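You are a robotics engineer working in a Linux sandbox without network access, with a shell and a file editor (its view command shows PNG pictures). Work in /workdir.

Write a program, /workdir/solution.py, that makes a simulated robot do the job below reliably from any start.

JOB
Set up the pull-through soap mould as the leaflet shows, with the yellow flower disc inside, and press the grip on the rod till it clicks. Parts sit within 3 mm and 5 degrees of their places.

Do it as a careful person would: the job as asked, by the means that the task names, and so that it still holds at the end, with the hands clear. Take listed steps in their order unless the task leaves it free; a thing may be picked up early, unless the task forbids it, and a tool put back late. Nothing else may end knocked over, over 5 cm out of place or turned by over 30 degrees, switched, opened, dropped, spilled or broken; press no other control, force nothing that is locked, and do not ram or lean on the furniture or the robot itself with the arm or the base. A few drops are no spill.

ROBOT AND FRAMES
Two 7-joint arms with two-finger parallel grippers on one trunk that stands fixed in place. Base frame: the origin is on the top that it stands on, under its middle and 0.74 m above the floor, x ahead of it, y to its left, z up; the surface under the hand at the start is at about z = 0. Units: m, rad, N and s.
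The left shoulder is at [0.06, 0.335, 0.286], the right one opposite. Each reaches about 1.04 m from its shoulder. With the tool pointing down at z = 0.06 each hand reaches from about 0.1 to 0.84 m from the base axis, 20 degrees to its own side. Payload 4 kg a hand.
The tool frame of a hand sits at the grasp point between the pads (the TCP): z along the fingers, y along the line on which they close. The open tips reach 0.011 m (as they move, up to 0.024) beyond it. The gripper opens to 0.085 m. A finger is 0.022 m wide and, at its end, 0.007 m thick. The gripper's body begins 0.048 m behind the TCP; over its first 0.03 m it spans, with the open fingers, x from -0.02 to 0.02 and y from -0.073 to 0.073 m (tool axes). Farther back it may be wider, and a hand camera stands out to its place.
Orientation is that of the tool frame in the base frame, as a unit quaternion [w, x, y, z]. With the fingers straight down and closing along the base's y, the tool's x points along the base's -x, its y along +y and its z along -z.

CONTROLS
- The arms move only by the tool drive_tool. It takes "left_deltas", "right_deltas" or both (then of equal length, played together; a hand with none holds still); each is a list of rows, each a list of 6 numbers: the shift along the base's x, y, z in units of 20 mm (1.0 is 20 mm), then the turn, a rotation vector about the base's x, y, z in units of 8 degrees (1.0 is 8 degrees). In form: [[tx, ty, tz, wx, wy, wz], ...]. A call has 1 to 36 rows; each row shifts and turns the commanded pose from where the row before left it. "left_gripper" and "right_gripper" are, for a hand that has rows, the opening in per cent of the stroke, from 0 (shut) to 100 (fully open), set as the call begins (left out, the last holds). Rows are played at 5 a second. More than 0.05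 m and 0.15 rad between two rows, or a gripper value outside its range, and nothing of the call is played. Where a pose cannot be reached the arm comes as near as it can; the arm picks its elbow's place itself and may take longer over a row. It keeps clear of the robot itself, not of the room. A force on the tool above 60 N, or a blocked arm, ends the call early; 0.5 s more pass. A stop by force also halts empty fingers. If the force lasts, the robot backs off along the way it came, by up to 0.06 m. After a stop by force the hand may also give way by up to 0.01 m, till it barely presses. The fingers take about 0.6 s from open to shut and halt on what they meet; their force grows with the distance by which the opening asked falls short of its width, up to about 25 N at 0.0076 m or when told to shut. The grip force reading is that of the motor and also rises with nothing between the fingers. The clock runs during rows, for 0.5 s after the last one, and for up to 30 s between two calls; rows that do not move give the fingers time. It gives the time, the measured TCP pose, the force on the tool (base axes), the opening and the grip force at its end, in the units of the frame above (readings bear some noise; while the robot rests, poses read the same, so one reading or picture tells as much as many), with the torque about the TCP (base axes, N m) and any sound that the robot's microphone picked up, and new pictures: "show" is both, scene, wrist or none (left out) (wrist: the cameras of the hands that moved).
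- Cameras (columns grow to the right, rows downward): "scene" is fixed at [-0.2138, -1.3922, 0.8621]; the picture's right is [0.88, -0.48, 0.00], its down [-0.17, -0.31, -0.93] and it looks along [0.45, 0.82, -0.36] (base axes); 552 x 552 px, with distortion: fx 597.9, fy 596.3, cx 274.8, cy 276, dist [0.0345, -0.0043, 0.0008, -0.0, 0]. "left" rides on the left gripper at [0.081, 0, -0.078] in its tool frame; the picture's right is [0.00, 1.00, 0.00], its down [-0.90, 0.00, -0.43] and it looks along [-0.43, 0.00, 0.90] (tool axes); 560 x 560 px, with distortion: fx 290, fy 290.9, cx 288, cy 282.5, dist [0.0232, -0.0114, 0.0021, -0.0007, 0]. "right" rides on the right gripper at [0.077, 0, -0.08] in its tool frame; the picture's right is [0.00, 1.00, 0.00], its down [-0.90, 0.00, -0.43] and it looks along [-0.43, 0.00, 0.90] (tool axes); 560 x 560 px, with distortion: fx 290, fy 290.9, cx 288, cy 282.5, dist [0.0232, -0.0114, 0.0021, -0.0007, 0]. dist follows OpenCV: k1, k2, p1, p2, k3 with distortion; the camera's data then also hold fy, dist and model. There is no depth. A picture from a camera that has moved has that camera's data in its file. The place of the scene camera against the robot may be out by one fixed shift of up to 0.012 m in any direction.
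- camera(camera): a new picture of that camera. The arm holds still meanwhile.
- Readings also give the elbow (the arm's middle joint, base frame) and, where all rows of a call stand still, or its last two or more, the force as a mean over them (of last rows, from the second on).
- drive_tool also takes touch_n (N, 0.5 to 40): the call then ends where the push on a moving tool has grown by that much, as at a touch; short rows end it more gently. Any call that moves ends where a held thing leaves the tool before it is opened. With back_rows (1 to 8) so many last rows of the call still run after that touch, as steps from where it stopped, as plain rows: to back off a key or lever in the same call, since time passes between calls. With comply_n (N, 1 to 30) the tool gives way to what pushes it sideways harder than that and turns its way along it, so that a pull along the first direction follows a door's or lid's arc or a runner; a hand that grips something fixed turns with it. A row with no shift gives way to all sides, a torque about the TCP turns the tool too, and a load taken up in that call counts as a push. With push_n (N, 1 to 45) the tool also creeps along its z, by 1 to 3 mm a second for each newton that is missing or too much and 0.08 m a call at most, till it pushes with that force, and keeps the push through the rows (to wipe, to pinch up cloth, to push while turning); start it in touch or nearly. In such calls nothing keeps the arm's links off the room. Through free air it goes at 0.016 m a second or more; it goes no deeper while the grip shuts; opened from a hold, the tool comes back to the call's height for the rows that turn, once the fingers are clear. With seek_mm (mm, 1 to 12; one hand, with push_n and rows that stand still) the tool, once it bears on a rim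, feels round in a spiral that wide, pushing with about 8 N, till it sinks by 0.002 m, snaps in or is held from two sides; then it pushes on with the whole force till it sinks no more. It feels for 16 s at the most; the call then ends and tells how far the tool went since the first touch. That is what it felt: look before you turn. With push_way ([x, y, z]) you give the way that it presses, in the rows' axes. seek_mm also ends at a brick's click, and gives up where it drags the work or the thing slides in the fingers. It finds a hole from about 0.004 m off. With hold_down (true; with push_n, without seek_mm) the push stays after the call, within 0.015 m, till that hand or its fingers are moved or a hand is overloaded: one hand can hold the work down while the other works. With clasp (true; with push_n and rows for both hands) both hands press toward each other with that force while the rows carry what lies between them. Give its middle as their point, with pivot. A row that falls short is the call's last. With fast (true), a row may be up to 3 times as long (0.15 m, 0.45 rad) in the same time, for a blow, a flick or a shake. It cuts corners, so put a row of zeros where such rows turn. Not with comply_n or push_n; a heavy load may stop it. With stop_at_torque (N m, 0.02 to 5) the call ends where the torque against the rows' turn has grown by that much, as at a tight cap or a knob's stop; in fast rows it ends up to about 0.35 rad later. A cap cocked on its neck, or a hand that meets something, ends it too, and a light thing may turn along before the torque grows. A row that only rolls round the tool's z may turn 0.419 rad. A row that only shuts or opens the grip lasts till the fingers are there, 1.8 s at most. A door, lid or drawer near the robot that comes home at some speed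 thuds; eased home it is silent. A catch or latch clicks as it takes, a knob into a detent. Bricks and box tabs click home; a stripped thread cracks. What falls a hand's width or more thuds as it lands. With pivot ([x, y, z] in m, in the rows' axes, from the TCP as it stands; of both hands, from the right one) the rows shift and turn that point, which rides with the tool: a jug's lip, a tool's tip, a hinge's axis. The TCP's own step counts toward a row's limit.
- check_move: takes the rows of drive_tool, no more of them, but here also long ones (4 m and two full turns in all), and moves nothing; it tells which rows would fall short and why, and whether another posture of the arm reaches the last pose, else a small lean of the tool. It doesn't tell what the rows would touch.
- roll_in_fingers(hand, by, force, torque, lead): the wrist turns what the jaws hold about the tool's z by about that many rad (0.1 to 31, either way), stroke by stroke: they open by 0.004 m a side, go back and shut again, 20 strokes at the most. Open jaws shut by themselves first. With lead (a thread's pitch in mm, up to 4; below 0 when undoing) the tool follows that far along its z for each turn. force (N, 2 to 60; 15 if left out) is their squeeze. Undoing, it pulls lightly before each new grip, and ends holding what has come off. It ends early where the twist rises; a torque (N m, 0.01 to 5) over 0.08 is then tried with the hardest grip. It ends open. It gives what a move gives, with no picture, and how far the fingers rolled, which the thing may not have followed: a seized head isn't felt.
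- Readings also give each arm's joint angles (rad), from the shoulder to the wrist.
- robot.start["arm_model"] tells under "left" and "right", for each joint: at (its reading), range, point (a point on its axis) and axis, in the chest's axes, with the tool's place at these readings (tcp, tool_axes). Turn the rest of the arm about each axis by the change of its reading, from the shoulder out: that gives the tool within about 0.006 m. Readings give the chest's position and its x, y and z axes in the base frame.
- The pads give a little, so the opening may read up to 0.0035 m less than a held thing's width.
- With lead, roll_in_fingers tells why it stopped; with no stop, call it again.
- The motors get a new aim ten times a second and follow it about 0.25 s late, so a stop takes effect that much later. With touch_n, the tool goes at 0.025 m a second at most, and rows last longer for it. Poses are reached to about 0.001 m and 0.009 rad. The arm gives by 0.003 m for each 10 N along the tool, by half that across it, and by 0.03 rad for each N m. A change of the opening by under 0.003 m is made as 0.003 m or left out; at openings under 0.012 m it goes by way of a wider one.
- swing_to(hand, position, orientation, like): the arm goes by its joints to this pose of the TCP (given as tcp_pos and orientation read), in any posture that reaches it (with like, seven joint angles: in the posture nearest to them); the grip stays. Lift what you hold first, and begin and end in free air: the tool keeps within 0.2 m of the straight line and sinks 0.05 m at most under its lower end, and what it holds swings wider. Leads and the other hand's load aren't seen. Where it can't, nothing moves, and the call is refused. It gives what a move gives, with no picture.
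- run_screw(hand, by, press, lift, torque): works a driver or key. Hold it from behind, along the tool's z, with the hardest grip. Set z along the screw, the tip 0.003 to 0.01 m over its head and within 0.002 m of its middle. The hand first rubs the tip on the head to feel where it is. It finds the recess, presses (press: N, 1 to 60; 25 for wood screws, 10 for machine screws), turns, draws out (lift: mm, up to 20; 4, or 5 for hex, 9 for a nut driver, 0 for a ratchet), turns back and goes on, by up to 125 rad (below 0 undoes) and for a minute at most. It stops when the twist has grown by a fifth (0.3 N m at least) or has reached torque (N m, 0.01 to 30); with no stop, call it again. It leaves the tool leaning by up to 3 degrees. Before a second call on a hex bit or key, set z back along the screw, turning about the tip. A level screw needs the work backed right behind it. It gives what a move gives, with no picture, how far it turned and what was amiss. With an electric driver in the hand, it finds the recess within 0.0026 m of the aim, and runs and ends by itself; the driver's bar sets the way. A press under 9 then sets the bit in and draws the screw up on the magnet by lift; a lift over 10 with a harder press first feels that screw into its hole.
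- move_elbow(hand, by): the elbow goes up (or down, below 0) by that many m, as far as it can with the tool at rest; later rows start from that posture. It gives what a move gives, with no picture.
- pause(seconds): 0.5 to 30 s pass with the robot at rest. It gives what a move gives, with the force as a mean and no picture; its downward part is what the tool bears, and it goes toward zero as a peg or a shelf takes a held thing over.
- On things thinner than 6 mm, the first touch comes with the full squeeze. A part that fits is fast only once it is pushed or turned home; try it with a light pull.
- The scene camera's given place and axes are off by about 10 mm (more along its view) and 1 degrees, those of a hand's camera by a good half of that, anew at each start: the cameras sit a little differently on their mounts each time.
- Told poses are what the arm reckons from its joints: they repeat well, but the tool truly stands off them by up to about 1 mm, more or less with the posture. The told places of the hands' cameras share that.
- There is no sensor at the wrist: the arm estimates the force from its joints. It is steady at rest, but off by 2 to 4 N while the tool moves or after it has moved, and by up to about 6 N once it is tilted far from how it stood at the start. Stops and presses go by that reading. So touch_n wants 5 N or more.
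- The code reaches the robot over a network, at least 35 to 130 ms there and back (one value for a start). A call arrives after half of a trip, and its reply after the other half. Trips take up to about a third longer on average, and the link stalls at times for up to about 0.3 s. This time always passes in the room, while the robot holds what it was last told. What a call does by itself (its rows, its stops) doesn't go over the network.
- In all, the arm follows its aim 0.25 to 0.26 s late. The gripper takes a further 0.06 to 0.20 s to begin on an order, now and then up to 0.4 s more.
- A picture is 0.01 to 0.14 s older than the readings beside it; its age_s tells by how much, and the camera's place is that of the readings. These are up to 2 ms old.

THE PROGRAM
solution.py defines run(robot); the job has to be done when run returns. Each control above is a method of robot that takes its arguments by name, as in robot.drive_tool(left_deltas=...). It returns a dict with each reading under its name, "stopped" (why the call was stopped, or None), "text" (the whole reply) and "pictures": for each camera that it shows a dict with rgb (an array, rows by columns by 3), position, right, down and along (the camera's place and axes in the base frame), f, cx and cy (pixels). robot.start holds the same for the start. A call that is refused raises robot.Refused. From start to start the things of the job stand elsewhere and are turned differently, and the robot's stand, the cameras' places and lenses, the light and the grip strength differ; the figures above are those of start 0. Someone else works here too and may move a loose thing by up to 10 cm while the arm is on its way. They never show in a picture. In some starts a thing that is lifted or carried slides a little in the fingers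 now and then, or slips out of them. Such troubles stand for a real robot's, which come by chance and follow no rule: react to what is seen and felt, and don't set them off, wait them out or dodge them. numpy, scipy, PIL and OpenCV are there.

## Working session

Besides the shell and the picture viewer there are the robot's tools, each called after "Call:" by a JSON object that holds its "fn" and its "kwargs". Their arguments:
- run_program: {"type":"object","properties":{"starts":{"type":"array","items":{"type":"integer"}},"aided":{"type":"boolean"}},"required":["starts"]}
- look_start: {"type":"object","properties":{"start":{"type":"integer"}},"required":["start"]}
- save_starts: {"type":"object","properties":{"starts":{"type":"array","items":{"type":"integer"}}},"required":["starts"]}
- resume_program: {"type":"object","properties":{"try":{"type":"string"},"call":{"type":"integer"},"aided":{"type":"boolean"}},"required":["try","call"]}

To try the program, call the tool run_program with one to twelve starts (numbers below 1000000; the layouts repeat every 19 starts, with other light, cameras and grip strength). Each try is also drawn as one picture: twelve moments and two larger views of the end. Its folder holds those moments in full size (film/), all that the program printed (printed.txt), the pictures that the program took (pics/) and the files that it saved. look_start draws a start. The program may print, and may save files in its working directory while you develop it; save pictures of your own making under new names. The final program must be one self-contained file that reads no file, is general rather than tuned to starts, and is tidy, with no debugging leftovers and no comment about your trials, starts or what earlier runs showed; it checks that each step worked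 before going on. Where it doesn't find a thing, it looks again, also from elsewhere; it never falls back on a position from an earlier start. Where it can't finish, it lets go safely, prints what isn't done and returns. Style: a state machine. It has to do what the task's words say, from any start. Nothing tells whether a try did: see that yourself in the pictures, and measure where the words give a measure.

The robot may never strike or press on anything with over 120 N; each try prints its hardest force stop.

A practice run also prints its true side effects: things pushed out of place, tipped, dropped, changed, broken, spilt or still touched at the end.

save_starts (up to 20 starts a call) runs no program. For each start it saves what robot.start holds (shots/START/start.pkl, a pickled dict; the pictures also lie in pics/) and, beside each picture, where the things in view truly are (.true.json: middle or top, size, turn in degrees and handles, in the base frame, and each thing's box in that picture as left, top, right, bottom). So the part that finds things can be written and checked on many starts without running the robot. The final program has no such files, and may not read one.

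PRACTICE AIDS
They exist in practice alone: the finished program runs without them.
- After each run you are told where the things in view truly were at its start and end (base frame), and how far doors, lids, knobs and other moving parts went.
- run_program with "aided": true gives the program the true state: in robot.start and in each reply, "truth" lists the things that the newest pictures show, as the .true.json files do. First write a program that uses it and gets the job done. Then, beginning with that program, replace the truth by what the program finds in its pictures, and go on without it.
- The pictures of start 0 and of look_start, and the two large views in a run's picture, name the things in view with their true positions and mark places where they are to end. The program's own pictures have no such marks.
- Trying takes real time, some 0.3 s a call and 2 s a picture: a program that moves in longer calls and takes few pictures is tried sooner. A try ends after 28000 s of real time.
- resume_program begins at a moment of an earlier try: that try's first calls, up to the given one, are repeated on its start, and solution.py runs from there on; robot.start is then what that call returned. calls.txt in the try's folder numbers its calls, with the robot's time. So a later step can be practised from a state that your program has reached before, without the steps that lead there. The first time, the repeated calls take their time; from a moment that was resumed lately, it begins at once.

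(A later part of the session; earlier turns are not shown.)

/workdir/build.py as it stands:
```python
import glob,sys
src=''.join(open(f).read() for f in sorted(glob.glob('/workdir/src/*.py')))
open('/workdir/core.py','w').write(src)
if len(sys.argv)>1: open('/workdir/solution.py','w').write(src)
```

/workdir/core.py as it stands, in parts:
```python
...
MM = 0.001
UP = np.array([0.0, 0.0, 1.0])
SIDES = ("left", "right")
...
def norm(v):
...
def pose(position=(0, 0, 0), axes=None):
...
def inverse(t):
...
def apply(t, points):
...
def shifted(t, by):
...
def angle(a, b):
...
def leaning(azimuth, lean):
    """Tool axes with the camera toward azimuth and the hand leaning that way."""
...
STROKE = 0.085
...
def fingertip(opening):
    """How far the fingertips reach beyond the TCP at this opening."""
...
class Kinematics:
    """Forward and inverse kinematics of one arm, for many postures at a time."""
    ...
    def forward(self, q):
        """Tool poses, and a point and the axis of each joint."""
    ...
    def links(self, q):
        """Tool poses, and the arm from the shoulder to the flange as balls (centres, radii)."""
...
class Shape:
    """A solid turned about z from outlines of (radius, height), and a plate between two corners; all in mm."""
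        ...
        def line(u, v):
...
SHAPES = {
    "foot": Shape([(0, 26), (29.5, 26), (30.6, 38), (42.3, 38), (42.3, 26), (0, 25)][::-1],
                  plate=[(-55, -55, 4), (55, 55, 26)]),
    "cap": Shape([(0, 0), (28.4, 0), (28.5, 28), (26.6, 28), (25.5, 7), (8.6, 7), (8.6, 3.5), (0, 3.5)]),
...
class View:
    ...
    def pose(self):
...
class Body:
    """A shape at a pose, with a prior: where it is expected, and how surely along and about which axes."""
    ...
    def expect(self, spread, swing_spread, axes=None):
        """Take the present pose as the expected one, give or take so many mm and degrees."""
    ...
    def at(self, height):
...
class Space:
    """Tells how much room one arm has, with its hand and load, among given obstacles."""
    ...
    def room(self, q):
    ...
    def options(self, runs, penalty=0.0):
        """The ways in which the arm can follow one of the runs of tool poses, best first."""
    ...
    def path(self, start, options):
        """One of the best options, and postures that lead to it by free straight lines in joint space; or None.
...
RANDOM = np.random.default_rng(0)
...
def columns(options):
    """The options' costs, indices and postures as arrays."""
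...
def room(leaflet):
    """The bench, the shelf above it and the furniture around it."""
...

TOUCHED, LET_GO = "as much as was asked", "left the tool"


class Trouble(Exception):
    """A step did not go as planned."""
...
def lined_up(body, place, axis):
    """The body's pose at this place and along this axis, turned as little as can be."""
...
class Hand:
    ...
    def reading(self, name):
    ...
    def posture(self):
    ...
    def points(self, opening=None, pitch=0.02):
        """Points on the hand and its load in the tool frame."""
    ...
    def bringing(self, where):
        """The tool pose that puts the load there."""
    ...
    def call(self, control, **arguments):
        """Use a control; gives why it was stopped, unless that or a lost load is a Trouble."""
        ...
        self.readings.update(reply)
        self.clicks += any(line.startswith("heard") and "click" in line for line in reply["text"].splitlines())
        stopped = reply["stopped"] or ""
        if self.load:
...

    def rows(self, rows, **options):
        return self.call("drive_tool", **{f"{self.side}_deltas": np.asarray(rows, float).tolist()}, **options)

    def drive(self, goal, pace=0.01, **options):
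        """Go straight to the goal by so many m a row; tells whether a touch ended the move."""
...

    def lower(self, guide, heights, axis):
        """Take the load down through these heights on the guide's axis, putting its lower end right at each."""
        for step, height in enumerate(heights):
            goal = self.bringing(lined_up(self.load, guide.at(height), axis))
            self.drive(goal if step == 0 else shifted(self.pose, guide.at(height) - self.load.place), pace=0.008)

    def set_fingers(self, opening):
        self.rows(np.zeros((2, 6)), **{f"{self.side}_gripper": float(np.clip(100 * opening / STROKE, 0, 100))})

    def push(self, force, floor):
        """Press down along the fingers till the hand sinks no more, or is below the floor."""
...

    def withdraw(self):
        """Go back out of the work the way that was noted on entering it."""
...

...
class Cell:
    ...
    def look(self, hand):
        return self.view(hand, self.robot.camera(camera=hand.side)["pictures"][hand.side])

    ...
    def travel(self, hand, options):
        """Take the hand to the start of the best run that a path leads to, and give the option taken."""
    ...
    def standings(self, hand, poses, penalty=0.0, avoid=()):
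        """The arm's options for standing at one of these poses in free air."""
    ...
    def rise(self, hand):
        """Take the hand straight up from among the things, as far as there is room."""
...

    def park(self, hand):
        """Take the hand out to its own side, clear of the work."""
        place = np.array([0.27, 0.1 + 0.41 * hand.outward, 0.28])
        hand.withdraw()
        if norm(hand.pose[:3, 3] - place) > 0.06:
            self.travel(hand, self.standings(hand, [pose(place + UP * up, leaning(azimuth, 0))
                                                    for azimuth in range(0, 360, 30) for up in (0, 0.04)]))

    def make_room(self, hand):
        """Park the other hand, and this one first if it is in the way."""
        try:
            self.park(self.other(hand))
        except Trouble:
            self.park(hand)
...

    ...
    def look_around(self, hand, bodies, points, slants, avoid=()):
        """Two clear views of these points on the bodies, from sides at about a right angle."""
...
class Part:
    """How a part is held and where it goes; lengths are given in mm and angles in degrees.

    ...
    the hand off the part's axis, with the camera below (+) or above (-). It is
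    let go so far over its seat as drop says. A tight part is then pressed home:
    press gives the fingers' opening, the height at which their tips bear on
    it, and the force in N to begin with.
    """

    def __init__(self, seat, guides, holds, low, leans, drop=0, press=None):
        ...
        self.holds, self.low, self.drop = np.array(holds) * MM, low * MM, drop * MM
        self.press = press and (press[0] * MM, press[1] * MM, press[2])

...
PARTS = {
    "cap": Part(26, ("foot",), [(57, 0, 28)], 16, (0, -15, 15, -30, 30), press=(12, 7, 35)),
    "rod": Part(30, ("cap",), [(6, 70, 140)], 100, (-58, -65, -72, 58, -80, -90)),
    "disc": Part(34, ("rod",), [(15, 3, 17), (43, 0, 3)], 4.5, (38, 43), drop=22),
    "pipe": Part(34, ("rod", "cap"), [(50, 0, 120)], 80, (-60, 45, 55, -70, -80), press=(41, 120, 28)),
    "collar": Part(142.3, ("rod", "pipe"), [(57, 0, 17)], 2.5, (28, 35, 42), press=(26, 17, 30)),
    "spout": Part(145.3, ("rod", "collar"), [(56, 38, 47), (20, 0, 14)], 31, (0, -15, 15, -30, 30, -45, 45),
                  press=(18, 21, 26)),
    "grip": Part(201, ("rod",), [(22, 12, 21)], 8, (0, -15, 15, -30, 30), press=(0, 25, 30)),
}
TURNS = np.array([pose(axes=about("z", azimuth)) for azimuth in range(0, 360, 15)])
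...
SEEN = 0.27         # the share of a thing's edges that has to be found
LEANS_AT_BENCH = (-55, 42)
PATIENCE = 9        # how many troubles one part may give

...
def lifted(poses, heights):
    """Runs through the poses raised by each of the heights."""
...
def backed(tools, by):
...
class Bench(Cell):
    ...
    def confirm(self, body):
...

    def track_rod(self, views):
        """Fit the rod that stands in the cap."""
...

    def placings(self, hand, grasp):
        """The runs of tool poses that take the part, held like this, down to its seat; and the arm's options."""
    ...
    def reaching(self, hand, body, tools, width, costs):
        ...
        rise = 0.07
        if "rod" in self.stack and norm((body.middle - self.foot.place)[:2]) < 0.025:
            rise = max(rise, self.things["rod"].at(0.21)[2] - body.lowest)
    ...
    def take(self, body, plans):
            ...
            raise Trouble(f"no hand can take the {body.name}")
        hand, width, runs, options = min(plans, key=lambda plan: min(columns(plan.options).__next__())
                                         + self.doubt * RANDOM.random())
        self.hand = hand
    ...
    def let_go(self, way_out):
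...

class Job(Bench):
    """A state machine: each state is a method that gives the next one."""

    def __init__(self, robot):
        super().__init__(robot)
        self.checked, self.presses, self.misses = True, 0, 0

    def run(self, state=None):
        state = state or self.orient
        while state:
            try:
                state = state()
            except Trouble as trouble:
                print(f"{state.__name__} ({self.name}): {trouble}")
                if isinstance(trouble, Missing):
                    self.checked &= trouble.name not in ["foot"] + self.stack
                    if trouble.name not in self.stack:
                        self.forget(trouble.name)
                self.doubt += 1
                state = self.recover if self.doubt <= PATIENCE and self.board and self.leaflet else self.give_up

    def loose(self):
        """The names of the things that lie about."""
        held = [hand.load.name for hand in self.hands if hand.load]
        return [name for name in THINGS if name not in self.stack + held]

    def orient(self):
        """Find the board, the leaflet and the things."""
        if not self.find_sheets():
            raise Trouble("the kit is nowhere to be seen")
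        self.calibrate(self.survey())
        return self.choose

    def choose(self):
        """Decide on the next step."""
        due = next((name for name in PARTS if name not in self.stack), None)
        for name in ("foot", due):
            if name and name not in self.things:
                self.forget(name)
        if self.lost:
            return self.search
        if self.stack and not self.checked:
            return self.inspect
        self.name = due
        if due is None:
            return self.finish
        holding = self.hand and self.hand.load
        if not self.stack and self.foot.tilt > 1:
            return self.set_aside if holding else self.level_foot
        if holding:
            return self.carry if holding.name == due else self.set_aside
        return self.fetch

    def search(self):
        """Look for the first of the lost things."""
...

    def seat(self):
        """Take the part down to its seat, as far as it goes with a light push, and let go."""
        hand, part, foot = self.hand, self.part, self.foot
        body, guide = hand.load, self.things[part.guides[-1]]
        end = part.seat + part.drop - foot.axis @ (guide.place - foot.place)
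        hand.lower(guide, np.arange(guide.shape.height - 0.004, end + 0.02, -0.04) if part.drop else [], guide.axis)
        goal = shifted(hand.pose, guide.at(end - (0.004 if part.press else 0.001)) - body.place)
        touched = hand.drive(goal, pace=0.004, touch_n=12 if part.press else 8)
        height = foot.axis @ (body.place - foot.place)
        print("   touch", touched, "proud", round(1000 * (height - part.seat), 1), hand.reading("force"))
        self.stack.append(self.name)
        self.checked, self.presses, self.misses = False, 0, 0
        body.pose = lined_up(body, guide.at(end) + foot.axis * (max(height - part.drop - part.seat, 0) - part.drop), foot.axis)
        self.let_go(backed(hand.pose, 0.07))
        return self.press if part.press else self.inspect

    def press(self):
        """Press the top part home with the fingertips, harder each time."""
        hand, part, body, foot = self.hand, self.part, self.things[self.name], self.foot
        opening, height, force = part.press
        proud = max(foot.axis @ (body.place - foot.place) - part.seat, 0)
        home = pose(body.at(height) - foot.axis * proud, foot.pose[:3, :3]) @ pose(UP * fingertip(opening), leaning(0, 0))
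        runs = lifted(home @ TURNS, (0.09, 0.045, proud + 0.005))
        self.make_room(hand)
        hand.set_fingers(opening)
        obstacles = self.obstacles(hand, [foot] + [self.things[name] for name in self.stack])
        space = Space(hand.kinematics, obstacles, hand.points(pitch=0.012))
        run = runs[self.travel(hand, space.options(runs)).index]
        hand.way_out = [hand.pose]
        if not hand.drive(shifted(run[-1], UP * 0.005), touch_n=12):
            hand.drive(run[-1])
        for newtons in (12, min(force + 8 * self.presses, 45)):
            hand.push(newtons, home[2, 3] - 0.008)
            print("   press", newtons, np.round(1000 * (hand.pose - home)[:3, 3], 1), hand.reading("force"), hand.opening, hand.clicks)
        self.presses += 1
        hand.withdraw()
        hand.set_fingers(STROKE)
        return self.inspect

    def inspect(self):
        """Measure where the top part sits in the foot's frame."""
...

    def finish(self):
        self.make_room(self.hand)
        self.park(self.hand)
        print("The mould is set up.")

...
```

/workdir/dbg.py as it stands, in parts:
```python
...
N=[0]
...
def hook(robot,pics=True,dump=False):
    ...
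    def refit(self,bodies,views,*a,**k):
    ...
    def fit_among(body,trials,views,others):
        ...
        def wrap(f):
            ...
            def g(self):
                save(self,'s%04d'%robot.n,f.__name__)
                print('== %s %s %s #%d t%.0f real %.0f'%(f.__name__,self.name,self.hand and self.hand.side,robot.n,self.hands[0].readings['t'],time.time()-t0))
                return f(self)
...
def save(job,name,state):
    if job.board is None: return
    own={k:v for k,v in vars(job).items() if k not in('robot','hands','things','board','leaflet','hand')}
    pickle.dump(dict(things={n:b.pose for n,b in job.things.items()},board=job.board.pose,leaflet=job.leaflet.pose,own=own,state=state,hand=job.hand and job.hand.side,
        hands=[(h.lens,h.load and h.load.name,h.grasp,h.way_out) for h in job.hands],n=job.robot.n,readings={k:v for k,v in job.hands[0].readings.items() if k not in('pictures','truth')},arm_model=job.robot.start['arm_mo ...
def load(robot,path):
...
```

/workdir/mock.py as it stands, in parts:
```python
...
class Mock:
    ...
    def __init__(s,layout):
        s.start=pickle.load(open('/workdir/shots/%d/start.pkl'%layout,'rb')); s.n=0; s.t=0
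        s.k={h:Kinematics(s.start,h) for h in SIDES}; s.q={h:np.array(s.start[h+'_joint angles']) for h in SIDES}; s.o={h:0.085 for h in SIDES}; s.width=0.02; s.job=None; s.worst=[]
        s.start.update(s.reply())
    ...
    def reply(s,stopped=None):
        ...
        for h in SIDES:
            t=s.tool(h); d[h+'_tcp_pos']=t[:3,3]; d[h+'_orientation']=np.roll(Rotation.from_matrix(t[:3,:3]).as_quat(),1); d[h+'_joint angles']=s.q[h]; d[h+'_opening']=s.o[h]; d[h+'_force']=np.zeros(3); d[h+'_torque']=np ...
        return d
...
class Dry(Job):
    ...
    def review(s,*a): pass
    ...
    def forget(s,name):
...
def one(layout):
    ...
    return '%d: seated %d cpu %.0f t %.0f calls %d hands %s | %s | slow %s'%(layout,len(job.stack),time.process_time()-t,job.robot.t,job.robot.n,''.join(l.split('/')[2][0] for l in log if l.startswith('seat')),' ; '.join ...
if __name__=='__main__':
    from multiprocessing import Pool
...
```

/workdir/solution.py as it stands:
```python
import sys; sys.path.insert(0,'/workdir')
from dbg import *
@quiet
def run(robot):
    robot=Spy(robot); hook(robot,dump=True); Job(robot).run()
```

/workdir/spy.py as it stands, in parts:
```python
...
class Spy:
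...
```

```bash
cd /workdir && cat > t20.py <<'EOF'
from mock import *
import dbg
def restore(path,layout=None):
    d=pickle.load(open(path,'rb')); L=int(path.split('start')[1].split('/')[0])%19
    job=Dry(L); job.robot.start['arm_model']=d['arm_model']
    for h in job.hands: h.kinematics=job.robot.k[h.side]=Kinematics(job.robot.start,h.side)
    for s in SIDES: job.robot.q[s]=np.array(d['readings'][s+'_joint angles']); job.robot.o[s]=d['readings'][s+'_opening']
    job.hands[0].readings.update(job.robot.reply())
    job.things={n:Body(n,p) for n,p in d['things'].items()}; job.board=Body('board',d['board']); job.leaflet=Body('leaflet',d['leaflet'])
    for h,(l,n,g,w) in zip(job.hands,d['hands']): h.lens=l; h.load=job.things.get(n); h.grasp=g; h.way_out=w
    vars(job).update(d['own']); job.hand=d['hand'] and job.hands[SIDES.index(d['hand'])]
    return job,d['state']
if __name__=='__main__':
    job,st=restore('runs/024_start7/s0511.pkl'); print(st, job.name, job.hand.side)
    hand,part,body,foot=job.hand,job.part,job.things[job.name],job.foot
    print('left',job.hands[0].pose[:3,3],job.hands[0].posture,job.hands[0].kinematics.links(job.hands[0].posture[None])[1][0,7])
    print('right',hand.pose[:3,3],hand.posture)
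    opening,height,force=part.press
    home = pose(body.at(height), foot.pose[:3, :3]) @ pose(UP * fingertip(opening), leaning(0, 0))
    runs = lifted(home @ TURNS, (0.09, 0.045, 0.009))
    hand.set_fingers(0)
    for other in (True,False):
        obstacles = job.obstacles(hand, [foot] + [job.things[name] for name in job.stack],other_arm=other)
        space = Space(hand.kinematics, obstacles, hand.points(pitch=0.012)); o=space.options(runs); print(other,len(o),o[:2])
EOF
export OMP_NUM_THREADS=1 OPENBLAS_NUM_THREADS=1; python3 t20.py
```

```text
press grip right
left [0.147 0.125 0.317] [-2.494  0.328  2.03   2.217  0.503  1.248  1.218] [-0.033  0.399  0.691]
right [0.278 0.115 0.309] [ 0.972  0.326 -0.023  1.494 -0.208  1.155 -2.246]
True 367 [Option(cost=np.float64(0.0), index=np.int64(0), posture=array([ 1.145,  0.492,  0.001,  1.063, -0.   ,  1.59 , -1.147])), Option(cost=np.float64(0.0), index=np.int64(23), posture=array([ 1.145,  0.492,  0.001,  1.063, -0.   ,  1.59 , -0.885]))]
False 472 [Option(cost=np.float64(0.0), index=np.int64(0), posture=array([ 1.145,  0.492,  0.001,  1.063, -0.   ,  1.59 , -1.147])), Option(cost=np.float64(0.0), index=np.int64(13), posture=array([ 1.145,  0.493,  0.001,  1.063, -0.   ,  1.59 ,  1.733]))]
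```

```bash
cd /workdir && cat > t21.py <<'EOF'
from t20 import *
for n in ('0515','0524','0536'):
    job,st=restore('runs/024_start7/s%s.pkl'%n); print(st, job.name, job.hand.side)
    hand,part,body,foot=job.hand,job.part,job.things[job.name],job.foot
    L=job.hands[0]; print('left',L.pose[:3,3],L.posture,'\n',L.kinematics.links(L.posture[None])[1][0,[7,15,20]])
    print('right',hand.pose[:3,3],hand.posture)
    opening,height,force=part.press
    home = pose(body.at(height), foot.pose[:3, :3]) @ pose(UP * fingertip(opening), leaning(0, 0))
    runs = lifted(home @ TURNS, (0.09, 0.045, 0.009))
    hand.set_fingers(0)
    for other in (True,False):
        obstacles = job.obstacles(hand, [foot] + [job.things[name] for name in job.stack],other_arm=other)
        space = Space(hand.kinematics, obstacles, hand.points(pitch=0.012)); o=space.options(runs); print(other,len(o),o[:1])
    sp=job.space(hand); print('room now',sp.room(hand.posture[None]), 'room at option',sp.room(np.array([x.posture for x in o[:5]])), job.lost)
EOF
export OMP_NUM_THREADS=1 OPENBLAS_NUM_THREADS=1; python3 t21.py; sed -n '/#511/,/#525/p' runs/024_start7/log.txt | cut -c1-200; sed -n '505,526p' runs/024_start7/calls.txt | cut -c1-200
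```

```text
recover grip right
left [0.27 0.51 0.32] [ 0.927  0.351  2.087  1.909 -0.309  1.419  1.237] 
 [[0.135 0.23  0.688]
 [0.246 0.518 0.63 ]
 [0.27  0.51  0.49 ]]
right [0.278 0.115 0.309] [ 0.972  0.325 -0.023  1.494 -0.208  1.155 -2.246]
True 0 []
False 472 [Option(cost=np.float64(0.0), index=np.int64(0), posture=array([ 1.145,  0.492,  0.001,  1.063, -0.   ,  1.59 , -1.147]))]
room now [0.045] room at option [-0.019 -0.02  -0.02  -0.02  -0.02 ] []
press grip right
left [0.27 0.51 0.32] [ 0.927  0.351  2.087  1.909 -0.309  1.419  1.237] 
 [[0.135 0.23  0.688]
 [0.246 0.518 0.63 ]
 [0.27  0.51  0.49 ]]
right [0.154 0.103 0.27 ] [ 1.122  0.375 -0.714  1.719  0.723  1.223  1.314]
True 0 []
False 472 [Option(cost=np.float64(0.0), index=np.int64(0), posture=array([ 1.143,  0.489,  0.001,  1.064, -0.001,  1.592, -1.144]))]
room now [0.018] room at option [-0.018 -0.019 -0.019 -0.019 -0.019] []
press grip right
left [0.27 0.51 0.32] [ 0.927  0.351  2.087  1.909 -0.309  1.419  1.237] 
 [[0.135 0.23  0.688]
 [0.246 0.518 0.63 ]
 [0.27  0.51  0.49 ]]
right [ 0.191 -0.004  0.303] [-0.452  0.379 -2.07   2.094 -2.449 -0.948 -0.871]
True 0 []
False 472 [Option(cost=np.float64(0.0), index=np.int64(0), posture=array([ 1.144,  0.489,  0.001,  1.067, -0.002,  1.589, -1.146]))]
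room now [0.05] room at option [-0.019 -0.019 -0.019 -0.019 -0.019] []
== press grip right #511 t1048 real 1421
press (grip): there is no free way for the right arm
== recover grip right #515 t1061 real 1428
== inspect grip right #519 t1065 real 1431
  fit118 #524 | foot d[0.2 -0.0 0.1] 0.0° t0.2 s0.64/558 err[0.3 -1.7 -0.8] T0
  among119 #524 | rod d[0.1 -9.0 -0.9] 5.7° t5.7 s0.41/67 err[0.4 -10.6 -1.7] T0
  among120 #524 | grip d[-0.5 0.5 5.0] 0.1° t0.3 s0.67/158 err[0.2 -0.6 0.7] T0
  fit121 #524 | foot d[-0.1 -0.2 0.3] 0.0° t0.3 s0.65/560 err[0.2 -1.9 -0.5] T0 | grip d[-0.0 -0.0 -0.0] 0.0° t0.3 s0.67/158 err[0.2 -0.6 0.7] T0 | rod d[0.2 0.0 0.2] 0.1° t5.7 s0.41/68 err[0.6 -10.6 
RESULT grip [-0.6  0.6  4.7] 0.1
== press grip right #524 t1078 real 1443
press (grip): there is no free way for the right arm
== recover grip right #525 t1081 real 1444
505 1040.0 s drive_tool
506 1040.7 s drive_tool
507 1041.5 s drive_tool
508 1043.2 s drive_tool
509 1044.8 s drive_tool
510 1046.7 s drive_tool
511 1048.1 s drive_tool
512 1051.9 s swing_to
513 1055.5 s swing_to
514 1059.0 s swing_to
515 1060.6 s drive_tool
516 1061.4 s drive_tool
517 1062.2 s drive_tool
518 1063.1 s drive_tool
519 1064.7 s drive_tool
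520 1067.1 s swing_to
521 1067.1 s camera
522 1072.8 s swing_to
523 1078.5 s swing_to
524 1078.5 s camera
525 1081.0 s drive_tool
526 1081.8 s drive_tool
```

```bash
cd /workdir && sed -n '/== fetch pipe/,/== fetch collar/p' runs/024_start10/log.txt | cut -c1-330; sed -n '173,201p' runs/024_start10/calls.txt | tr '\n' ';'
```

```text
== fetch pipe right #135 t300 real 320
  fit29 #140 | pipe d[1.9 -2.5 0.0] 0.3° t0.2 s0.68/212 err[0.2 -0.8 0.1] T0
  fit30 #142 | pipe d[0.2 -0.4 0.0] 0.1° t0.2 s0.62/294 err[0.4 -1.2 0.1] T0
  fit31 #144 | pipe d[0.0 -0.1 0.0] 0.0° t0.3 s0.61/360 err[0.5 -1.3 0.1] T0
== carry pipe right #147 t326 real 344
== aim pipe right #149 t331 real 351
  among32 #155 | pipe d[-1.0 1.2 0.8] 0.4° t0.6 s0.53/592 err[0.1 -0.3 0.3] T0
  among33 #155 | rod d[-1.7 0.5 0.4] 0.2° t0.2 s0.65/254 err[-1.7 0.0 -0.7] T0
  fit34 #155 | pipe d[0.4 -0.3 -0.7] 0.5° t0.4 s0.49/225 err[0.6 -0.6 -0.4] T0 | rod d[0.8 0.4 0.1] 0.1° t0.2 s0.62/258 err[-1.0 0.5 -0.6] T0
  among35 #165 | pipe d[-0.9 0.3 0.7] 0.6° t0.7 s0.45/604 err[-0.3 0.5 0.6] T1
  fit36 #165 | cap d[-1.3 -0.7 0.4] 0.1° t0.1 s0.51/210 err[-2.3 -0.9 -0.6] T0
  fit37 #165 | pipe d[-0.1 0.5 -0.5] 0.1° t0.7 s0.42/242 err[-0.4 1.0 0.0] T1 | cap d[0.9 1.3 0.2] 0.1° t0.1 s0.44/211 err[-1.5 0.4 -0.4] T0
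== seat pipe right #169 t369 real 410
   #170 drive_tool stopped in row 7 (right hand): the force on the tool changed by as much as was asked; the commanded pose now lies on the row's line, as far along as the tool got
   touch True proud 1.2 [ 1.5 -0.4  1.1]
== press pipe right #173 t376 real 419
   press 12 [-0.1  0.1  0.5] [-1.6 -0.5 10.9] 0.0416 0
   press 28 [0.6 0.5 0.3] [-6.4 -8.7 35.3] 0.0397 0
== inspect pipe right #185 t402 real 455
  fit38 #191 | foot d[1.0 0.1 -0.3] 0.2° t0.2 s0.59/589 err[-0.0 0.6 -1.4] T0
  among39 #191 | rod d[0.0 0.9 1.5] 0.6° t0.6 s0.60/127 err[-0.0 -0.4 0.1] T0
  among40 #191 | pipe d[0.6 2.6 3.4] 2.7° t2.9 s0.62/321 err[-0.5 -0.5 1.1] T3
  fit41 #191 | foot d[-0.2 -0.2 -0.1] 0.2° t0.2 s0.58/596 err[-0.2 0.4 -1.4] T0 | pipe d[0.2 0.3 -0.9] 0.0° t2.9 s0.62/321 err[-0.3 -0.2 0.2] T3 | rod d[-0.2 -0.1 -0.6] 0.1° t0.6 s0.60/116 err[-0.3 -0.5 -0.5] T0
RESULT pipe [0.3 0.4 2.7] 2.8
== press pipe right #191 t420 real 468
   press 12 [ 0.8 -0.6  2.2] [-0.6 -3.3 12.1] 0.0416 0
   press 36 [ 0.8 -2.3  2.1] [ -3.6 -12.3  38. ] 0.0335 0
== inspect pipe right #201 t448 real 500
  fit42 #206 | foot d[-0.2 0.5 0.4] 0.1° t0.2 s0.64/535 err[-0.4 -0.1 -1.0] T0
  among43 #206 | rod d[0.1 0.8 1.3] 0.4° t0.4 s0.63/121 err[-0.3 -0.3 0.2] T0
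  among44 #206 | pipe d[0.0 0.9 2.6] 0.5° t0.6 s0.61/320 err[-0.2 -0.1 1.6] T1
  fit45 #206 | foot d[0.0 -0.3 -0.2] 0.0° t0.2 s0.61/535 err[-0.4 -0.4 -1.2] T0 | pipe d[0.3 0.2 -1.2] 0.0° t0.6 s0.58/318 err[0.1 0.2 0.4] T1 | rod d[-0.2 -0.2 -0.3] 0.0° t0.5 s0.60/117 err[-0.5 -0.4 -0.1] T0
RESULT pipe [0.5 0.7 1.6] 0.5
== fetch collar right #206 t466 real 515
173 376.4 s drive_tool;174 379.4 s swing_to;175 380.8 s drive_tool;176 383.9 s swing_to;177 385.6 s swing_to;178 387.2 s swing_to;179 390.9 s drive_tool;180 391.7 s drive_tool;181 393.9 s drive_tool;182 396.1 s drive_tool;183 398.2 s drive_tool;184 400.6 s drive_tool;185 402.4 s drive_tool;186 411.0 s swing_to;187 411.1 s camera;188 414.0 s swing_to;189 416.7 s swing_to;190 419.5 s swing_to;191 419.6 s camera;192 421.9 s drive_tool;193 431.2 s swing_to;194 432.7 s swing_to;195 436.4 s drive_tool;196 437.1 s drive_tool;197 439.3 s drive_tool;198 441.5 s drive_tool;199 444.2 s drive_tool;200 446.6 s drive_tool;201 447.9 s drive_tool;
```

```bash
cd /workdir && cat > t22.py <<'EOF'
import re,glob,sys,numpy as np,collections
E=collections.defaultdict(list)
for f in sorted(glob.glob('runs/%s_start*/log.txt'%sys.argv[1])):
    st=None; L=open(f).read().split('\n'); seen=set()
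    for i,l in enumerate(L):
        if l.startswith('=='): st=l.split()[1:3]
        if l.startswith('RESULT') and st[1] not in seen:
            seen.add(st[1])
            for m in re.finditer(r'\| (\w+) d\[.*?\].*? s([\d.]+)/(\d+) err\[(.*?)\]',L[i-1]):
                if m[1] in('foot',st[1]): E['inspect',m[1]].append([float(x) for x in m[4].split()]+[float(m[2])])
        if st and st[0]=='aim' and l.startswith('  fit') and l.count('|')==2:
            ms=list(re.finditer(r'\| (\w+) d\[.*?\].*? s([\d.]+)/(\d+) err\[(.*?)\]',l))
            if len(ms)==2: E['aim',ms[0][1]+'-'+ms[1][1]].append(list(np.array(ms[0][4].split(),float)-np.array(ms[1][4].split(),float))+[min(float(m[2]) for m in ms)])
np.set_printoptions(precision=2,suppress=True)
for k,v in E.items(): v=np.array(v); print(k,len(v),'mean',v.mean(0),'sd',v.std(0),'max lateral %.1f'%np.hypot(*v[:,:2].T).max(),'min support',v[:,3].min())
EOF
python3 t22.py 024; grep -h "rod grip" shots/5/pics/000_scene.true.json | head -2; python3 - <<'EOF'
import json
for t in json.load(open('/workdir/shots/5/pics/000_scene.true.json'))['things']: print(t['name'],t['centre'],t.get('size'))
EOF
```

```text
('aim', 'cap-foot') 4 mean [-0.65 -1.12  0.5   0.52] sd [0.97 0.58 0.19 0.04] max lateral 2.3 min support 0.45
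('inspect', 'foot') 28 mean [-0.61 -0.01 -0.94  0.58] sd [0.5  0.69 0.59 0.05] max lateral 1.7 min support 0.45
('inspect', 'cap') 4 mean [-0.2  -0.25  0.6   0.67] sd [0.47 0.52 0.19 0.03] max lateral 1.2 min support 0.63
('aim', 'rod-cap') 4 mean [ 0.33 -0.15  0.43  0.57] sd [0.73 0.46 0.24 0.01] max lateral 1.5 min support 0.56
('inspect', 'rod') 4 mean [-0.17 -0.28  1.25  0.67] sd [0.25 0.62 0.27 0.02] max lateral 1.1 min support 0.64
('aim', 'disc-rod') 4 mean [0.07 0.25 0.4  0.51] sd [0.33 0.47 0.12 0.03] max lateral 0.7 min support 0.46
('inspect', 'disc') 4 mean [-0.52 -0.43 -0.3   0.42] sd [0.63 0.55 0.93 0.02] max lateral 1.4 min support 0.39
('aim', 'pipe-rod') 4 mean [0.38 0.12 0.77 0.43] sd [0.78 0.72 0.4  0.08] max lateral 1.9 min support 0.3
('aim', 'pipe-cap') 4 mean [0.23 0.45 0.57 0.42] sd [0.64 0.27 0.48 0.03] max lateral 1.3 min support 0.39
('inspect', 'pipe') 4 mean [-0.55 -0.25  0.08  0.67] sd [0.27 0.72 0.29 0.03] max lateral 1.3 min support 0.62
('aim', 'collar-rod') 4 mean [0.25 0.28 0.75 0.53] sd [0.21 0.29 0.45 0.08] max lateral 0.6 min support 0.42
('aim', 'collar-pipe') 4 mean [-0.02 -0.25 -0.13  0.5 ] sd [0.19 0.18 0.2  0.02] max lateral 0.5 min support 0.48
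('inspect', 'collar') 4 mean [-0.5  -0.35  0.53  0.63] sd [0.43 0.54 0.35 0.04] max lateral 1.1 min support 0.58
('aim', 'spout-rod') 4 mean [-0.    0.68  1.38  0.56] sd [0.19 0.53 0.45 0.07] max lateral 1.1 min support 0.44
('aim', 'spout-collar') 4 mean [ 0.1   0.32 -0.15  0.52] sd [0.68 0.59 0.25 0.06] max lateral 1.1 min support 0.41
('inspect', 'spout') 4 mean [-0.07 -0.03 -0.12  0.54] sd [0.29 0.36 0.78 0.06] max lateral 0.7 min support 0.46
('aim', 'grip-rod') 17 mean [ 0.14 -0.58 26.82  0.44] sd [ 1.02  2.68 14.37  0.06] max lateral 10.9 min support 0.31
('inspect', 'grip') 4 mean [-0.63  0.28  0.28  0.57] sd [0.35 0.35 0.4  0.08] max lateral 1.2 min support 0.49
{"time_s": 0.0, "things": [{"name": "column mould foot", "centre": [0.27, 0.085, 0.028], "size": [0.11, 0.11, 0.038], "yaw": -90.0, "tilt": 0, "foot_top_z": [0.009, 0.047], "box": [160, 339, 202, 367]}, {"name": "mould end cap", "centre": [0.36, -0.05, 0.023], "size": [0.057, 0.057, 0.028], "yaw": -52.0, "tilt": 0, "foot_top_z": [0.009, 0.037], "box": [216, 353, 239, 372]}, {"name": "pull rod", "centre": [0.424, -0.093, 0.032], "size": [0.016, 0.016, 0.186], "yaw": 0.0, "tilt": 90, "foot_top_z": [0.022, 0.042], "box": [238, 346, 278, 373]}, {"name": "flower pattern disc", "centre": [0.428, 0.364, 0.018], "size": [0.043, 0.043, 0.017], "yaw": -159.0, "tilt": 0, "foot_top_z": [0.009, 0.026], "box": [180, 314, 194, 322]}, {"name": "mould pipe", "centre": [0.353, 0.307, 0.069], "size": [0.05, 0.05, 0.12], "yaw": 63.0, "tilt": 0, "foot_top_z": [0.009, 0.129], "box": [175, 318, 180, 331]}, {"name": "guide collar", "centre": [0.203, -0.021, 0.018], "size": [0.057, 0.057, 0.017], "yaw": 3.0, "tilt": 0, "foot_top_z": [0.009, 0.026], "box": [173, 368, 177, 380]}, {"name": "pouring spout", "centre": [0.362, -0.158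, 0.033], "size": [0.056, 0.056, 0.047], "yaw": 78.0, "tilt": 0, "foot_top_z": [0.009, 0.056], "box": [237, 359, 260, 384]}, {"name": "rod grip", "centre": [0.448, 0.107, 0.022], "size": [0.022, 0.022, 0.025], "yaw": 45.0, "tilt": 0, "foot_top_z": [0.009, 0.034], "box": [226, 333, 234, 343]}, {"name": "star pattern disc", "centre": [0.285, 0.188, 0.018], "size": [0.043, 0.043, 0.017], "yaw": -90.0, "tilt": 0, "foot_top_z": [0.009, 0.026]}, {"name": "wheel pattern disc", "centre": [0.285, 0.332, 0.018], "size": [0.043, 0.043, 0.017], "yaw": -90.0, "tilt": 0, "foot_top_z": [0.009, 0.026]}, {"name": "leaflet", "centre": [0.578, 0.084, 0.133], "size": [0.42, 0.193, 0.265], "yaw": -90.0, "tilt": 0, "foot_top_z": [0.0, 0.265], "box": [213, 235, 346, 371]}, {"name": "column mould kit board", "centre": [0.33, 0.085, 0.018], "size": [0.58, 0.26, 0.036], "yaw": -90.0, "tilt": 0, "foot_top_z": [0.0, 0.036], "box": [168, 317, 294, 411]}, {"name": "leaflet", "centre": [0.556, 0.085, 0.773], "size": [0.42, 0.193, 0.265], "yaw": 90.0, "tilt": 0, "foot_top_z": [0.64, 0.905], "box": [194, -1, 312, 111]}]}
column mould foot [0.27, 0.085, 0.028] [0.11, 0.11, 0.038]
mould end cap [0.36, -0.05, 0.023] [0.057, 0.057, 0.028]
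pull rod [0.424, -0.093, 0.032] [0.016, 0.016, 0.186]
flower pattern disc [0.428, 0.364, 0.018] [0.043, 0.043, 0.017]
mould pipe [0.353, 0.307, 0.069] [0.05, 0.05, 0.12]
guide collar [0.203, -0.021, 0.018] [0.057, 0.057, 0.017]
pouring spout [0.362, -0.158, 0.033] [0.056, 0.056, 0.047]
rod grip [0.448, 0.107, 0.022] [0.022, 0.022, 0.025]
star pattern disc [0.285, 0.188, 0.018] [0.043, 0.043, 0.017]
wheel pattern disc [0.285, 0.332, 0.018] [0.043, 0.043, 0.017]
leaflet [0.578, 0.084, 0.133] [0.42, 0.193, 0.265]
column mould kit board [0.33, 0.085, 0.018] [0.58, 0.26, 0.036]
leaflet [0.556, 0.085, 0.773] [0.42, 0.193, 0.265]
```

```bash
cd /workdir && cp -r src src_024 && python3 - <<'EOF'
import re
def sub(path,a,b,n=1):
    s=open(path).read(); assert s.count(a)>=1,(path,a); assert n!=1 or s.count(a)==1,(path,a,s.count(a)); open(path,'w').write(s.replace(a,b))
B,F,G,H=('src/'+n+'.py' for n in('b_shapes','f_hand','g_cell','h_job'))
sub(B,'''Shape([(0, 26), (29.5, 26), (30.6, 38), (42.3, 38), (42.3, 26), (0, 25)][::-1],
                  plate=[(-55, -55, 4), (55, 55, 26)]),''','''Shape([(0, 24), (42.3, 25), (42.3, 37), (30.6, 37), (29.5, 25), (0, 25)],
                  plate=[(-55, -55, 3), (55, 55, 25)]),''')
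# hand
sub(F,'''TOUCHED, LET_GO = "as much as was asked", "left the tool"
''','''TOUCHED, LET_GO = "as much as was asked", "left the tool"
GIVE = 0.0002       # how far the arm gives sideways, in m for each N
HARDEST = 45        # the hardest press, in N
''')
sub(F,'''        self.clicks += any(line.startswith("heard") and "click" in line for line in reply["text"].splitlines())
''','''        self.clicks += any(sound in str(reply.get("heard")) for sound in ("click", "snap"))
''')
s=open(F).read()
a=s.index('    def lower(self'); b=s.index('    def set_fingers')
s=s[:a]+'''    def lower(self, guide, heights, axis):
        """Take the load down through these heights on the guide's axis, putting its lower end right at each."""
        for step, height in enumerate(heights):
            goal = self.bringing(lined_up(self.load, guide.at(height), axis))
            if self.drive(shifted(self.pose, guide.at(height) - self.load.place) if step else goal, touch_n=10):
                raise Trouble(f"the {self.load.name} caught on its way down")

'''+s[b:]
a=s.index('    def push(self'); b=s.index('    def withdraw')
s=s[:a]+'''    def push(self, level, least):
        """Press down step by step: till a click, or till the hand rests at this level with at least so many N.

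        Under load the arm bows sideways. Each step makes up for that, and the load is taken off the way it came.
        """
        start, idle, clicks = self.pose[:3, 3], self.reading("force"), self.clicks
        place, aim, force = start, start, np.zeros(3)
        while self.clicks == clicks and force[2] < HARDEST and place[2] > level - 0.005 and aim[2] > level - 0.025:
            step = np.r_[(start - place + GIVE * force)[:2], -0.0015]
            self.rows([np.r_[step / 0.02, 0, 0, 0]])
            sunk = place[2] - self.pose[2, 3]
            place, aim, force = self.pose[:3, 3], aim + step, self.reading("force") - idle
            print("   step", np.round(1000 * (place - [*start[:2], level]), 1), np.round(1000 * (aim - place), 1), force.round(1), self.opening)
            if force[2] > least and sunk < 0.0006 and place[2] < level + 0.0015:
                break
        self.drive(shifted(self.pose, place - aim))
        print("   eased", np.round(1000 * (self.pose[:3, 3] - [*start[:2], level]), 1), (self.reading("force") - idle).round(1))

'''+s[b:]
open(F,'w').write(s)
# cell
sub(G,'''self.robot.camera(camera=hand.side)["pictures"][hand.side])''','''hand.picture())''')
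sub(F,'''    def rows(self, rows''','''    def picture(self):
        self.call("camera", camera=self.side)
        return self.readings["pictures"][self.side]

    def rows(self, rows''')
s=open(G).read()
a=s.index('    def park(self'); b=s.index('    def make_room')
s=s[:a]+'''    def park(self, hand):
        """Take the hand and its elbow out to their own side, clear of the work."""
        def aside(q):
            elbow = hand.kinematics.forward(q[None])[1][0, 3]
            return hand.outward * (elbow - hand.kinematics.shoulder)[1] > -0.04

        place = np.array([0.27, 0.1 + 0.41 * hand.outward, 0.28])
        hand.withdraw()
        if norm(hand.pose[:3, 3] - place) > 0.06 or not aside(hand.posture):
            poses = [pose(place + UP * up, leaning(azimuth, 0)) for azimuth in range(0, 360, 30) for up in (0, 0.04)]
            self.travel(hand, [option for option in self.standings(hand, poses) if aside(option.posture)])

'''+s[b:]
open(G,'w').write(s)
# job
sub(H,'''    let go so far over its seat as drop says. A tight part is then pressed home:
    press gives the fingers' opening, the height at which their tips bear on
    it, and the force in N to begin with.''','''    let go so far over its seat as drop says. A tight part is then pressed home:
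    press gives the fingers' opening, and the height at which their tips bear
    on it.''')
sub(H,'press and (press[0] * MM, press[1] * MM, press[2])','press and (press[0] * MM, press[1] * MM)')
for a,b in(('(12, 7, 35)','(12, 7)'),('(41, 120, 28)','(41, 120)'),('(26, 17, 30)','(26, 17)'),(''',
                  press=(18, 21, 26))''',', press=(18, 22))'),('(0, 25, 30)','(0, 25)'),('Part(201,','Part(205,')): sub(H,a,b)
sub(H,'''min(plans, key=lambda plan: min(columns(plan.options).__next__())
                                         + self.doubt * RANDOM.random())''','''min(plans, key=lambda plan: min(plan.options).cost + self.doubt * RANDOM.random())''')
s=open(H).read()
a=s.index('class Job('); b=s.index('    def loose(')
s=s[:a]+'''class Job(Bench):
    """A state machine: each state is a method that gives the next one.

    Checked tells whether the top part of the stack was seen in its place, and doubt counts the troubles since
    the stack last grew to a new height.
    """

    def __init__(self, robot):
        super().__init__(robot)
        self.checked, self.presses, self.misses, self.height = True, 0, 0, 0
        self.swept = []

    def run(self, state=None):
        state = state or self.orient
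        while state:
            try:
                state = state()
            except Trouble as trouble:
                print(f"{state.__name__} ({self.name}): {trouble}")
                if isinstance(trouble, Missing):
                    self.miss(trouble.name)
                self.doubt += 1
                state = self.recover if self.doubt <= PATIENCE and self.board and self.leaflet else self.give_up

    @property
    def due(self):
        return next((name for name in PARTS if name not in self.stack), None)

    @property
    def unlatched(self):
        """Whether the grip is on the rod without having clicked."""
        return "grip" in self.stack and not any(hand.clicks for hand in self.hands)

    def stack_up(self):
        self.stack.append(self.due)
        self.checked, self.presses, self.misses = False, 0, 0

    def miss(self, name):
        """Have a thing looked for: first in the mould, if that is where it was."""
        if name == "foot" or name in self.stack:
            self.checked = False
        if name == self.due and self.over_mould(self.things[name]):
            self.stack_up()
        elif name not in self.stack:
            self.forget(name)

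'''+s[b:]
a=s.index('    def choose('); b=s.index('    def search(')
s=s[:a]+'''    def choose(self):
        """Decide on the next step."""
        for name in ("foot", self.due):
            if name and name not in self.things:
                self.forget(name)
        if self.lost:
            return self.search
        if self.stack and not self.checked:
            return self.inspect
        self.name = self.due
        if self.due is None:
            return self.finish
        load = self.hand and self.hand.load
        if not self.stack and self.foot.tilt > 1:
            return self.set_aside if load else self.level_foot
        if load:
            return self.carry if load.name == self.due else self.set_aside
        return self.fetch

'''+s[b:]
a=s.index('    def seat('); b=s.index('    def finish(')
s=s[:a]+'''    def seat(self):
        """Take the part down to its seat, as far as it goes with a light push, and let go if it has gone in."""
        hand, part, foot = self.hand, self.part, self.foot
        body, guide = hand.load, self.things[part.guides[-1]]
        top, end = guide.shape.height, part.seat + part.drop - foot.axis @ (guide.place - foot.place)
        for each in self.hands:
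            each.clicks = 0
        hand.lower(guide, np.arange(top - 0.004, end + 0.02, -0.04) if part.drop else [], guide.axis)
        goal = shifted(hand.pose, guide.at(end - (0.004 if part.press else 0.001)) - body.place)
        touched = hand.drive(goal, pace=0.004, touch_n=12 if part.press else 8)
        proud = foot.axis @ (body.place - guide.at(end))
        print("   touch", touched, "proud", round(1000 * proud, 1), hand.reading("force"))
        if touched and proud > (top - end - 0.0025 if part.press else 0.002):
            raise Trouble(f"the {body.name} caught on the {guide.name}")
        self.stack_up()
        body.pose = lined_up(body, guide.at(end) + foot.axis * (max(proud, 0) - part.drop), foot.axis)
        self.let_go(backed(hand.pose, 0.07))
        return self.press if part.press and proud > FLUSH or self.unlatched else self.inspect

    def press(self):
        """Press the top part home with the fingertips, harder each time."""
        hand, body, foot = self.hand, self.things[self.name], self.foot
        opening, height = self.part.press
        proud = max(foot.axis @ (body.place - foot.place) - self.part.seat, 0)
        home = pose(body.at(height) - foot.axis * proud, foot.pose[:3, :3]) @ pose(UP * fingertip(opening), leaning(0, 0))
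        runs = lifted(home @ TURNS, (0.09, 0.045, proud + 0.003))
        self.make_room(hand)
        hand.set_fingers(opening)
        obstacles = self.obstacles(hand, [foot] + [self.things[name] for name in self.stack])
        space = Space(hand.kinematics, obstacles, hand.points(pitch=0.012))
        run = runs[self.travel(hand, space.options(runs)).index]
        hand.way_out = [hand.pose]
        for above in (0.006, 0):
            if hand.drive(shifted(run[-1], UP * above), touch_n=10):
                hand.drive(shifted(hand.pose, UP * 0.004))
                break
        hand.push(home[2, 3], HARDEST if self.unlatched else 15 + 10 * self.presses)
        self.presses += 1
        hand.withdraw()
        hand.set_fingers(STROKE)
        return self.inspect

    def inspect(self):
        """Check where the top part sits; if it is twice seen to be wrong, it has to be put in anew."""
        self.name = self.stack[-1]
        body, holding = self.things[self.name], self.hand.load is not None
        views = self.view_mould(self.other(self.hand) if holding else self.hand)
        offset = apply(inverse(self.foot.pose), body.place) - UP * self.part.seat
        tilt, seen = angle(body.axis, self.foot.axis), body.support > SEEN
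        print("RESULT", self.name, np.round(offset * 1000, 1), round(tilt, 1))
        if seen and (offset[2] > FLUSH or tilt > 2 or self.unlatched) and self.part.press and self.presses < 3 and not holding:
            return self.press
        if not seen or norm(offset) > 0.003 or tilt > 5:
            self.misses += 1
            if self.misses > 1:
                self.stack.pop()
                self.misses, self.checked = 0, seen
                if not seen:
                    self.forget(self.name)
            raise Trouble(f"the {self.name} " + ("does not sit in its place" if seen else "is not to be seen in the mould"))
        if len(self.stack) > self.height:
            self.height, self.doubt = len(self.stack), 0
        self.checked, self.misses = True, 0
        self.review(views, self.loose())
        return self.choose

    def recover(self):
        """Get both hands out of the way, and go on from what is known."""
        hand = self.hand or self.hands[0]
        self.rise(self.other(hand))
        self.rise(hand)
        self.make_room(hand)
        for hand in self.hands:
            if not hand.load:
                hand.set_fingers(STROKE)
        return self.choose

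'''+s[b:]
s=s.replace('''        self.park(self.hand)
        print("The mould is set up.")''','''        self.park(self.hand)
        print("Not done: the grip has not clicked." if self.unlatched else "The mould is set up.")''')
s=s.replace('''PATIENCE = 9 ''','''FLUSH = 0.0015      # how proud of its seat a part may stand without being pressed
PATIENCE = 9 ''')
s=s.replace('''        if "rod" in self.stack and norm((body.middle - self.foot.place)[:2]) < 0.025:''','''        if "rod" in self.stack and self.over_mould(body):''')
s=s.replace('''    def track_rod(self, views):''','''    def over_mould(self, body):
        return "foot" in self.things and norm((body.middle - self.foot.place)[:2]) < 0.025

    def track_rod(self, views):''')
s=s.replace('''    def placings(self''','''    def view_mould(self, hand):
        """Look at the mould from two sides, and fit the foot, the rod and the top part; gives the views."""
        def restack():
            for name in self.stack:
                self.things[name].pose = lined_up(self.things[name], foot.at(PARTS[name].seat), foot.axis)

        foot, body = self.foot, self.things[self.stack[-1]]
        rod = [self.things["rod"]] if "rod" in self.stack[:-1] and body.name != "grip" else []
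        shown = [foot, body] + rod
        restack()
        points = np.vstack([apply(thing.pose, thing.shape.skin[::7]) for thing in shown])
        self.make_room(hand)
        views = self.look_around(hand, shown, points, (35, 45) if body.name == "disc" else (50, 65))
        self.refit([foot.expect((3, 3, 1), (0.3, 0.3, 3))], views, (7, 5, 3, 2))
        self.confirm(foot)
        restack()
        if rod:
            self.track_rod(views)
        trials = [shifted(body.pose, foot.axis * proud) for proud in np.arange(0, 0.025, 0.004)]
        fit_among(body.expect((2, 2, 4), (1, 1, 3)), trials, views, self.things.values())
        self.refit(shown, views, (2, 2))
        return views

    def placings(self''')
open(H,'w').write(s)
EOF
python3 build.py; export OMP_NUM_THREADS=1 OPENBLAS_NUM_THREADS=1; python3 mock.py 2 7
cat > dev_resume.py <<'EOF'
import sys; sys.path.insert(0,'/workdir')
from dbg import *
import os,glob
@quiet
def run(robot):
    robot=Spy(robot); hook(robot,dump=True)
    path,stop=open('/workdir/resume.txt').read().split()
    job,state=load(robot,path)
    if stop!='-':
        f=job.choose
        def choose():
            if len(job.stack)>=int(stop) and job.checked: return None
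            return f()
        job.choose=choose
    job.run(state)
EOF
cp dev_resume.py solution.py; echo "/workdir/runs/024_start5/s0178.pkl 4" > resume.txt
```

```text
2: seated 7 cpu 30 t 489 calls 275 hands rrrrrrl |    step [-0.  -0.   1.5] [0. 0. 0.] [0. 0. 0.] 0.0 ;    step [ 0.  0. -0.] [-0.  0. -0.] [0. 0. 0.] 0.0 ;    step [ 0.  -0.  -1.5] [-0.  0. -0.] [0. 0. 0.] 0.0 ;    step [ 0. -0. -3.] [-0.  0. -0.] [0. 0. 0.] 0.0 ;    step [-0.   0.  -4.5] [-0.  0. -0.] [0. 0. 0.] 0.0 ;    step [ 0.  0. -6.] [-0.  0. -0.] [0. 0. 0.] 0.0 ;    eased [ 0.  0. -6.] [0. 0. 0.] ;    step [ 0.  -0.   1.5] [-0.  0.  0.] [0. 0. 0.] 0.0 ;    step [-0.  0.  0.] [-0.  0.  0.] [0. 0. 0.] 0.0 ;    step [ 0.   0.  -1.5] [-0.  0. -0.] [0. 0. 0.] 0.0 ;    step [ 0.   0.  -4.5] [-0.  0. -0.] [0. 0. 0.] 0.0 ; Not done: the grip has not clicked. | slow []
7: seated 7 cpu 33 t 507 calls 277 hands rrrrrlr |    step [ 0.  -0.   1.5] [0. 0. 0.] [0. 0. 0.] 0.0 ;    step [-0. -0. -0.] [0. 0. 0.] [0. 0. 0.] 0.0 ;    step [-0.  -0.  -1.5] [0. 0. 0.] [0. 0. 0.] 0.0 ;    step [ 0.  0. -3.] [0. 0. 0.] [0. 0. 0.] 0.0 ;    step [-0.   0.  -4.5] [0. 0. 0.] [0. 0. 0.] 0.0 ;    step [ 0. -0. -6.] [0. 0. 0.] [0. 0. 0.] 0.0 ;    eased [ 0. -0. -6.] [0. 0. 0.] ;    step [ 0.  -0.   1.5] [-0.  0. -0.] [0. 0. 0.] 0.0 ;    step [ 0.  0. -0.] [-0. -0.  0.] [0. 0. 0.] 0.0 ;    step [ 0.   0.  -1.5] [-0. -0.  0.] [0. 0. 0.] 0.0 ;    step [-0.  0. -3.] [ 0. -0.  0.] [0. 0. 0.] 0.0 ;    step [-0.   0.  -4.5] [ 0. -0.  0.] [0. 0. 0.] 0.0 ;    step [ 0. -0. -6.] [ 0. -0.  0.] [0. 0. 0.] 0.0 ;    eased [-0.  0. -6.] [0. 0. 0.] ; Not done: the grip has not clicked. | slow []
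```

Call:
{"fn": "resume_program", "kwargs": {"try": "runs/024_start5", "call": 178, "aided": true}}

```text
start 5: the program crashed; ended at 366 s after 0 calls; force stops 0; side effects: none; picture: runs/025_start5/film.png
truly, at the start (base frame, m): column mould foot middle [0.27, 0.085, 0.028], turned -90.0 degrees; mould end cap middle [0.36, -0.05, 0.023], turned -52.0 degrees; pull rod middle [0.424, -0.093, 0.032], turned 0.0 degrees; flower pattern disc middle [0.428, 0.364, 0.018], turned -159.0 degrees; mould pipe middle [0.353, 0.307, 0.069], turned 63.0 degrees; guide collar middle [0.203, -0.021, 0.018], turned 3.0 degrees; pouring spout middle [0.362, -0.158, 0.033], turned 78.0 degrees; rod grip middle [0.448, 0.107, 0.022], turned 45.0 degrees; star pattern disc middle [0.285, 0.188, 0.018], turned -90.0 degrees; wheel pattern disc middle [0.285, 0.332, 0.018], turned -90.0 degrees; leaflet middle [0.578, 0.084, 0.133], turned -90.0 degrees; column mould kit board middle [0.33, 0.085, 0.018], turned -90.0 degrees; leaflet middle [0.556, 0.085, 0.773], turned 90.0 degrees
truly, at the end (base frame, m): column mould foot middle [0.27, 0.085, 0.028], turned -90.0 degrees; mould end cap middle [0.27, 0.086, 0.049], turned -157.0 degrees; pull rod middle [0.27, 0.086, 0.132], turned 150.0 degrees; flower pattern disc middle [0.27, 0.086, 0.052], turned 173.0 degrees; mould pipe middle [0.27, 0.086, 0.116], turned 79.0 degrees; guide collar middle [0.203, -0.021, 0.018], turned 3.0 degrees; pouring spout middle [0.362, -0.158, 0.033], turned 78.0 degrees; rod grip middle [0.448, 0.107, 0.022], turned 45.0 degrees; star pattern disc middle [0.285, 0.188, 0.018], turned -90.0 degrees; column mould kit board middle [0.33, 0.085, 0.018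], turned -90.0 degrees; wheel pattern disc middle [0.285, 0.332, 0.018], turned -90.0 degrees; leaflet middle [0.578, 0.084, 0.133], turned -90.0 degrees
Traceback (most recent call last):
  File "/workdir/dbg.py", line 66, in g
    try: f(robot)
         ~^^^^^^^
  File "solution.py", line 15, in run
    job.run(state)
    ~~~~~~~^^^^^^^
  File "/workdir/core.py", line 1682, in run
    state = state()
  File "/workdir/dbg.py", line 39, in g
    save(self,'s%04d'%robot.n,f.__name__)
    ~~~~^^^^^^^^^^^^^^^^^^^^^^^^^^^^^^^^^
  File "/workdir/dbg.py", line 53, in save
    pickle.dump(dict(things={n:b.pose for n,b in job.things.items()},board=job.board.pose,leaflet=job.leaflet.pose,own=own,state=state,hand=job.hand and job.hand.side,
    ~~~~~~~~~~~^^^^^^^^^^^^^^^^^^^^^^^^^^^^^^^^^^^^^^^^^^^^^^^^^^^^^^^^^^^^^^^^^^^^^^^^^^^^^^^^^^^^^^^^^^^^^^^^^^^^^^^^^^^^^^^^^^^^^^^^^^^^^^^^^^^^^^^^^^^^^^^^^^^^^^^^
AttributeError: Can't get local object 'run.<locals>.choose'
```

```bash
cd /workdir && sed -i "s/if k not in('robot','hands','things','board','leaflet','hand')/if k not in('robot','hands','things','board','leaflet','hand','choose')/" dbg.py
```

```text
(no output)
```

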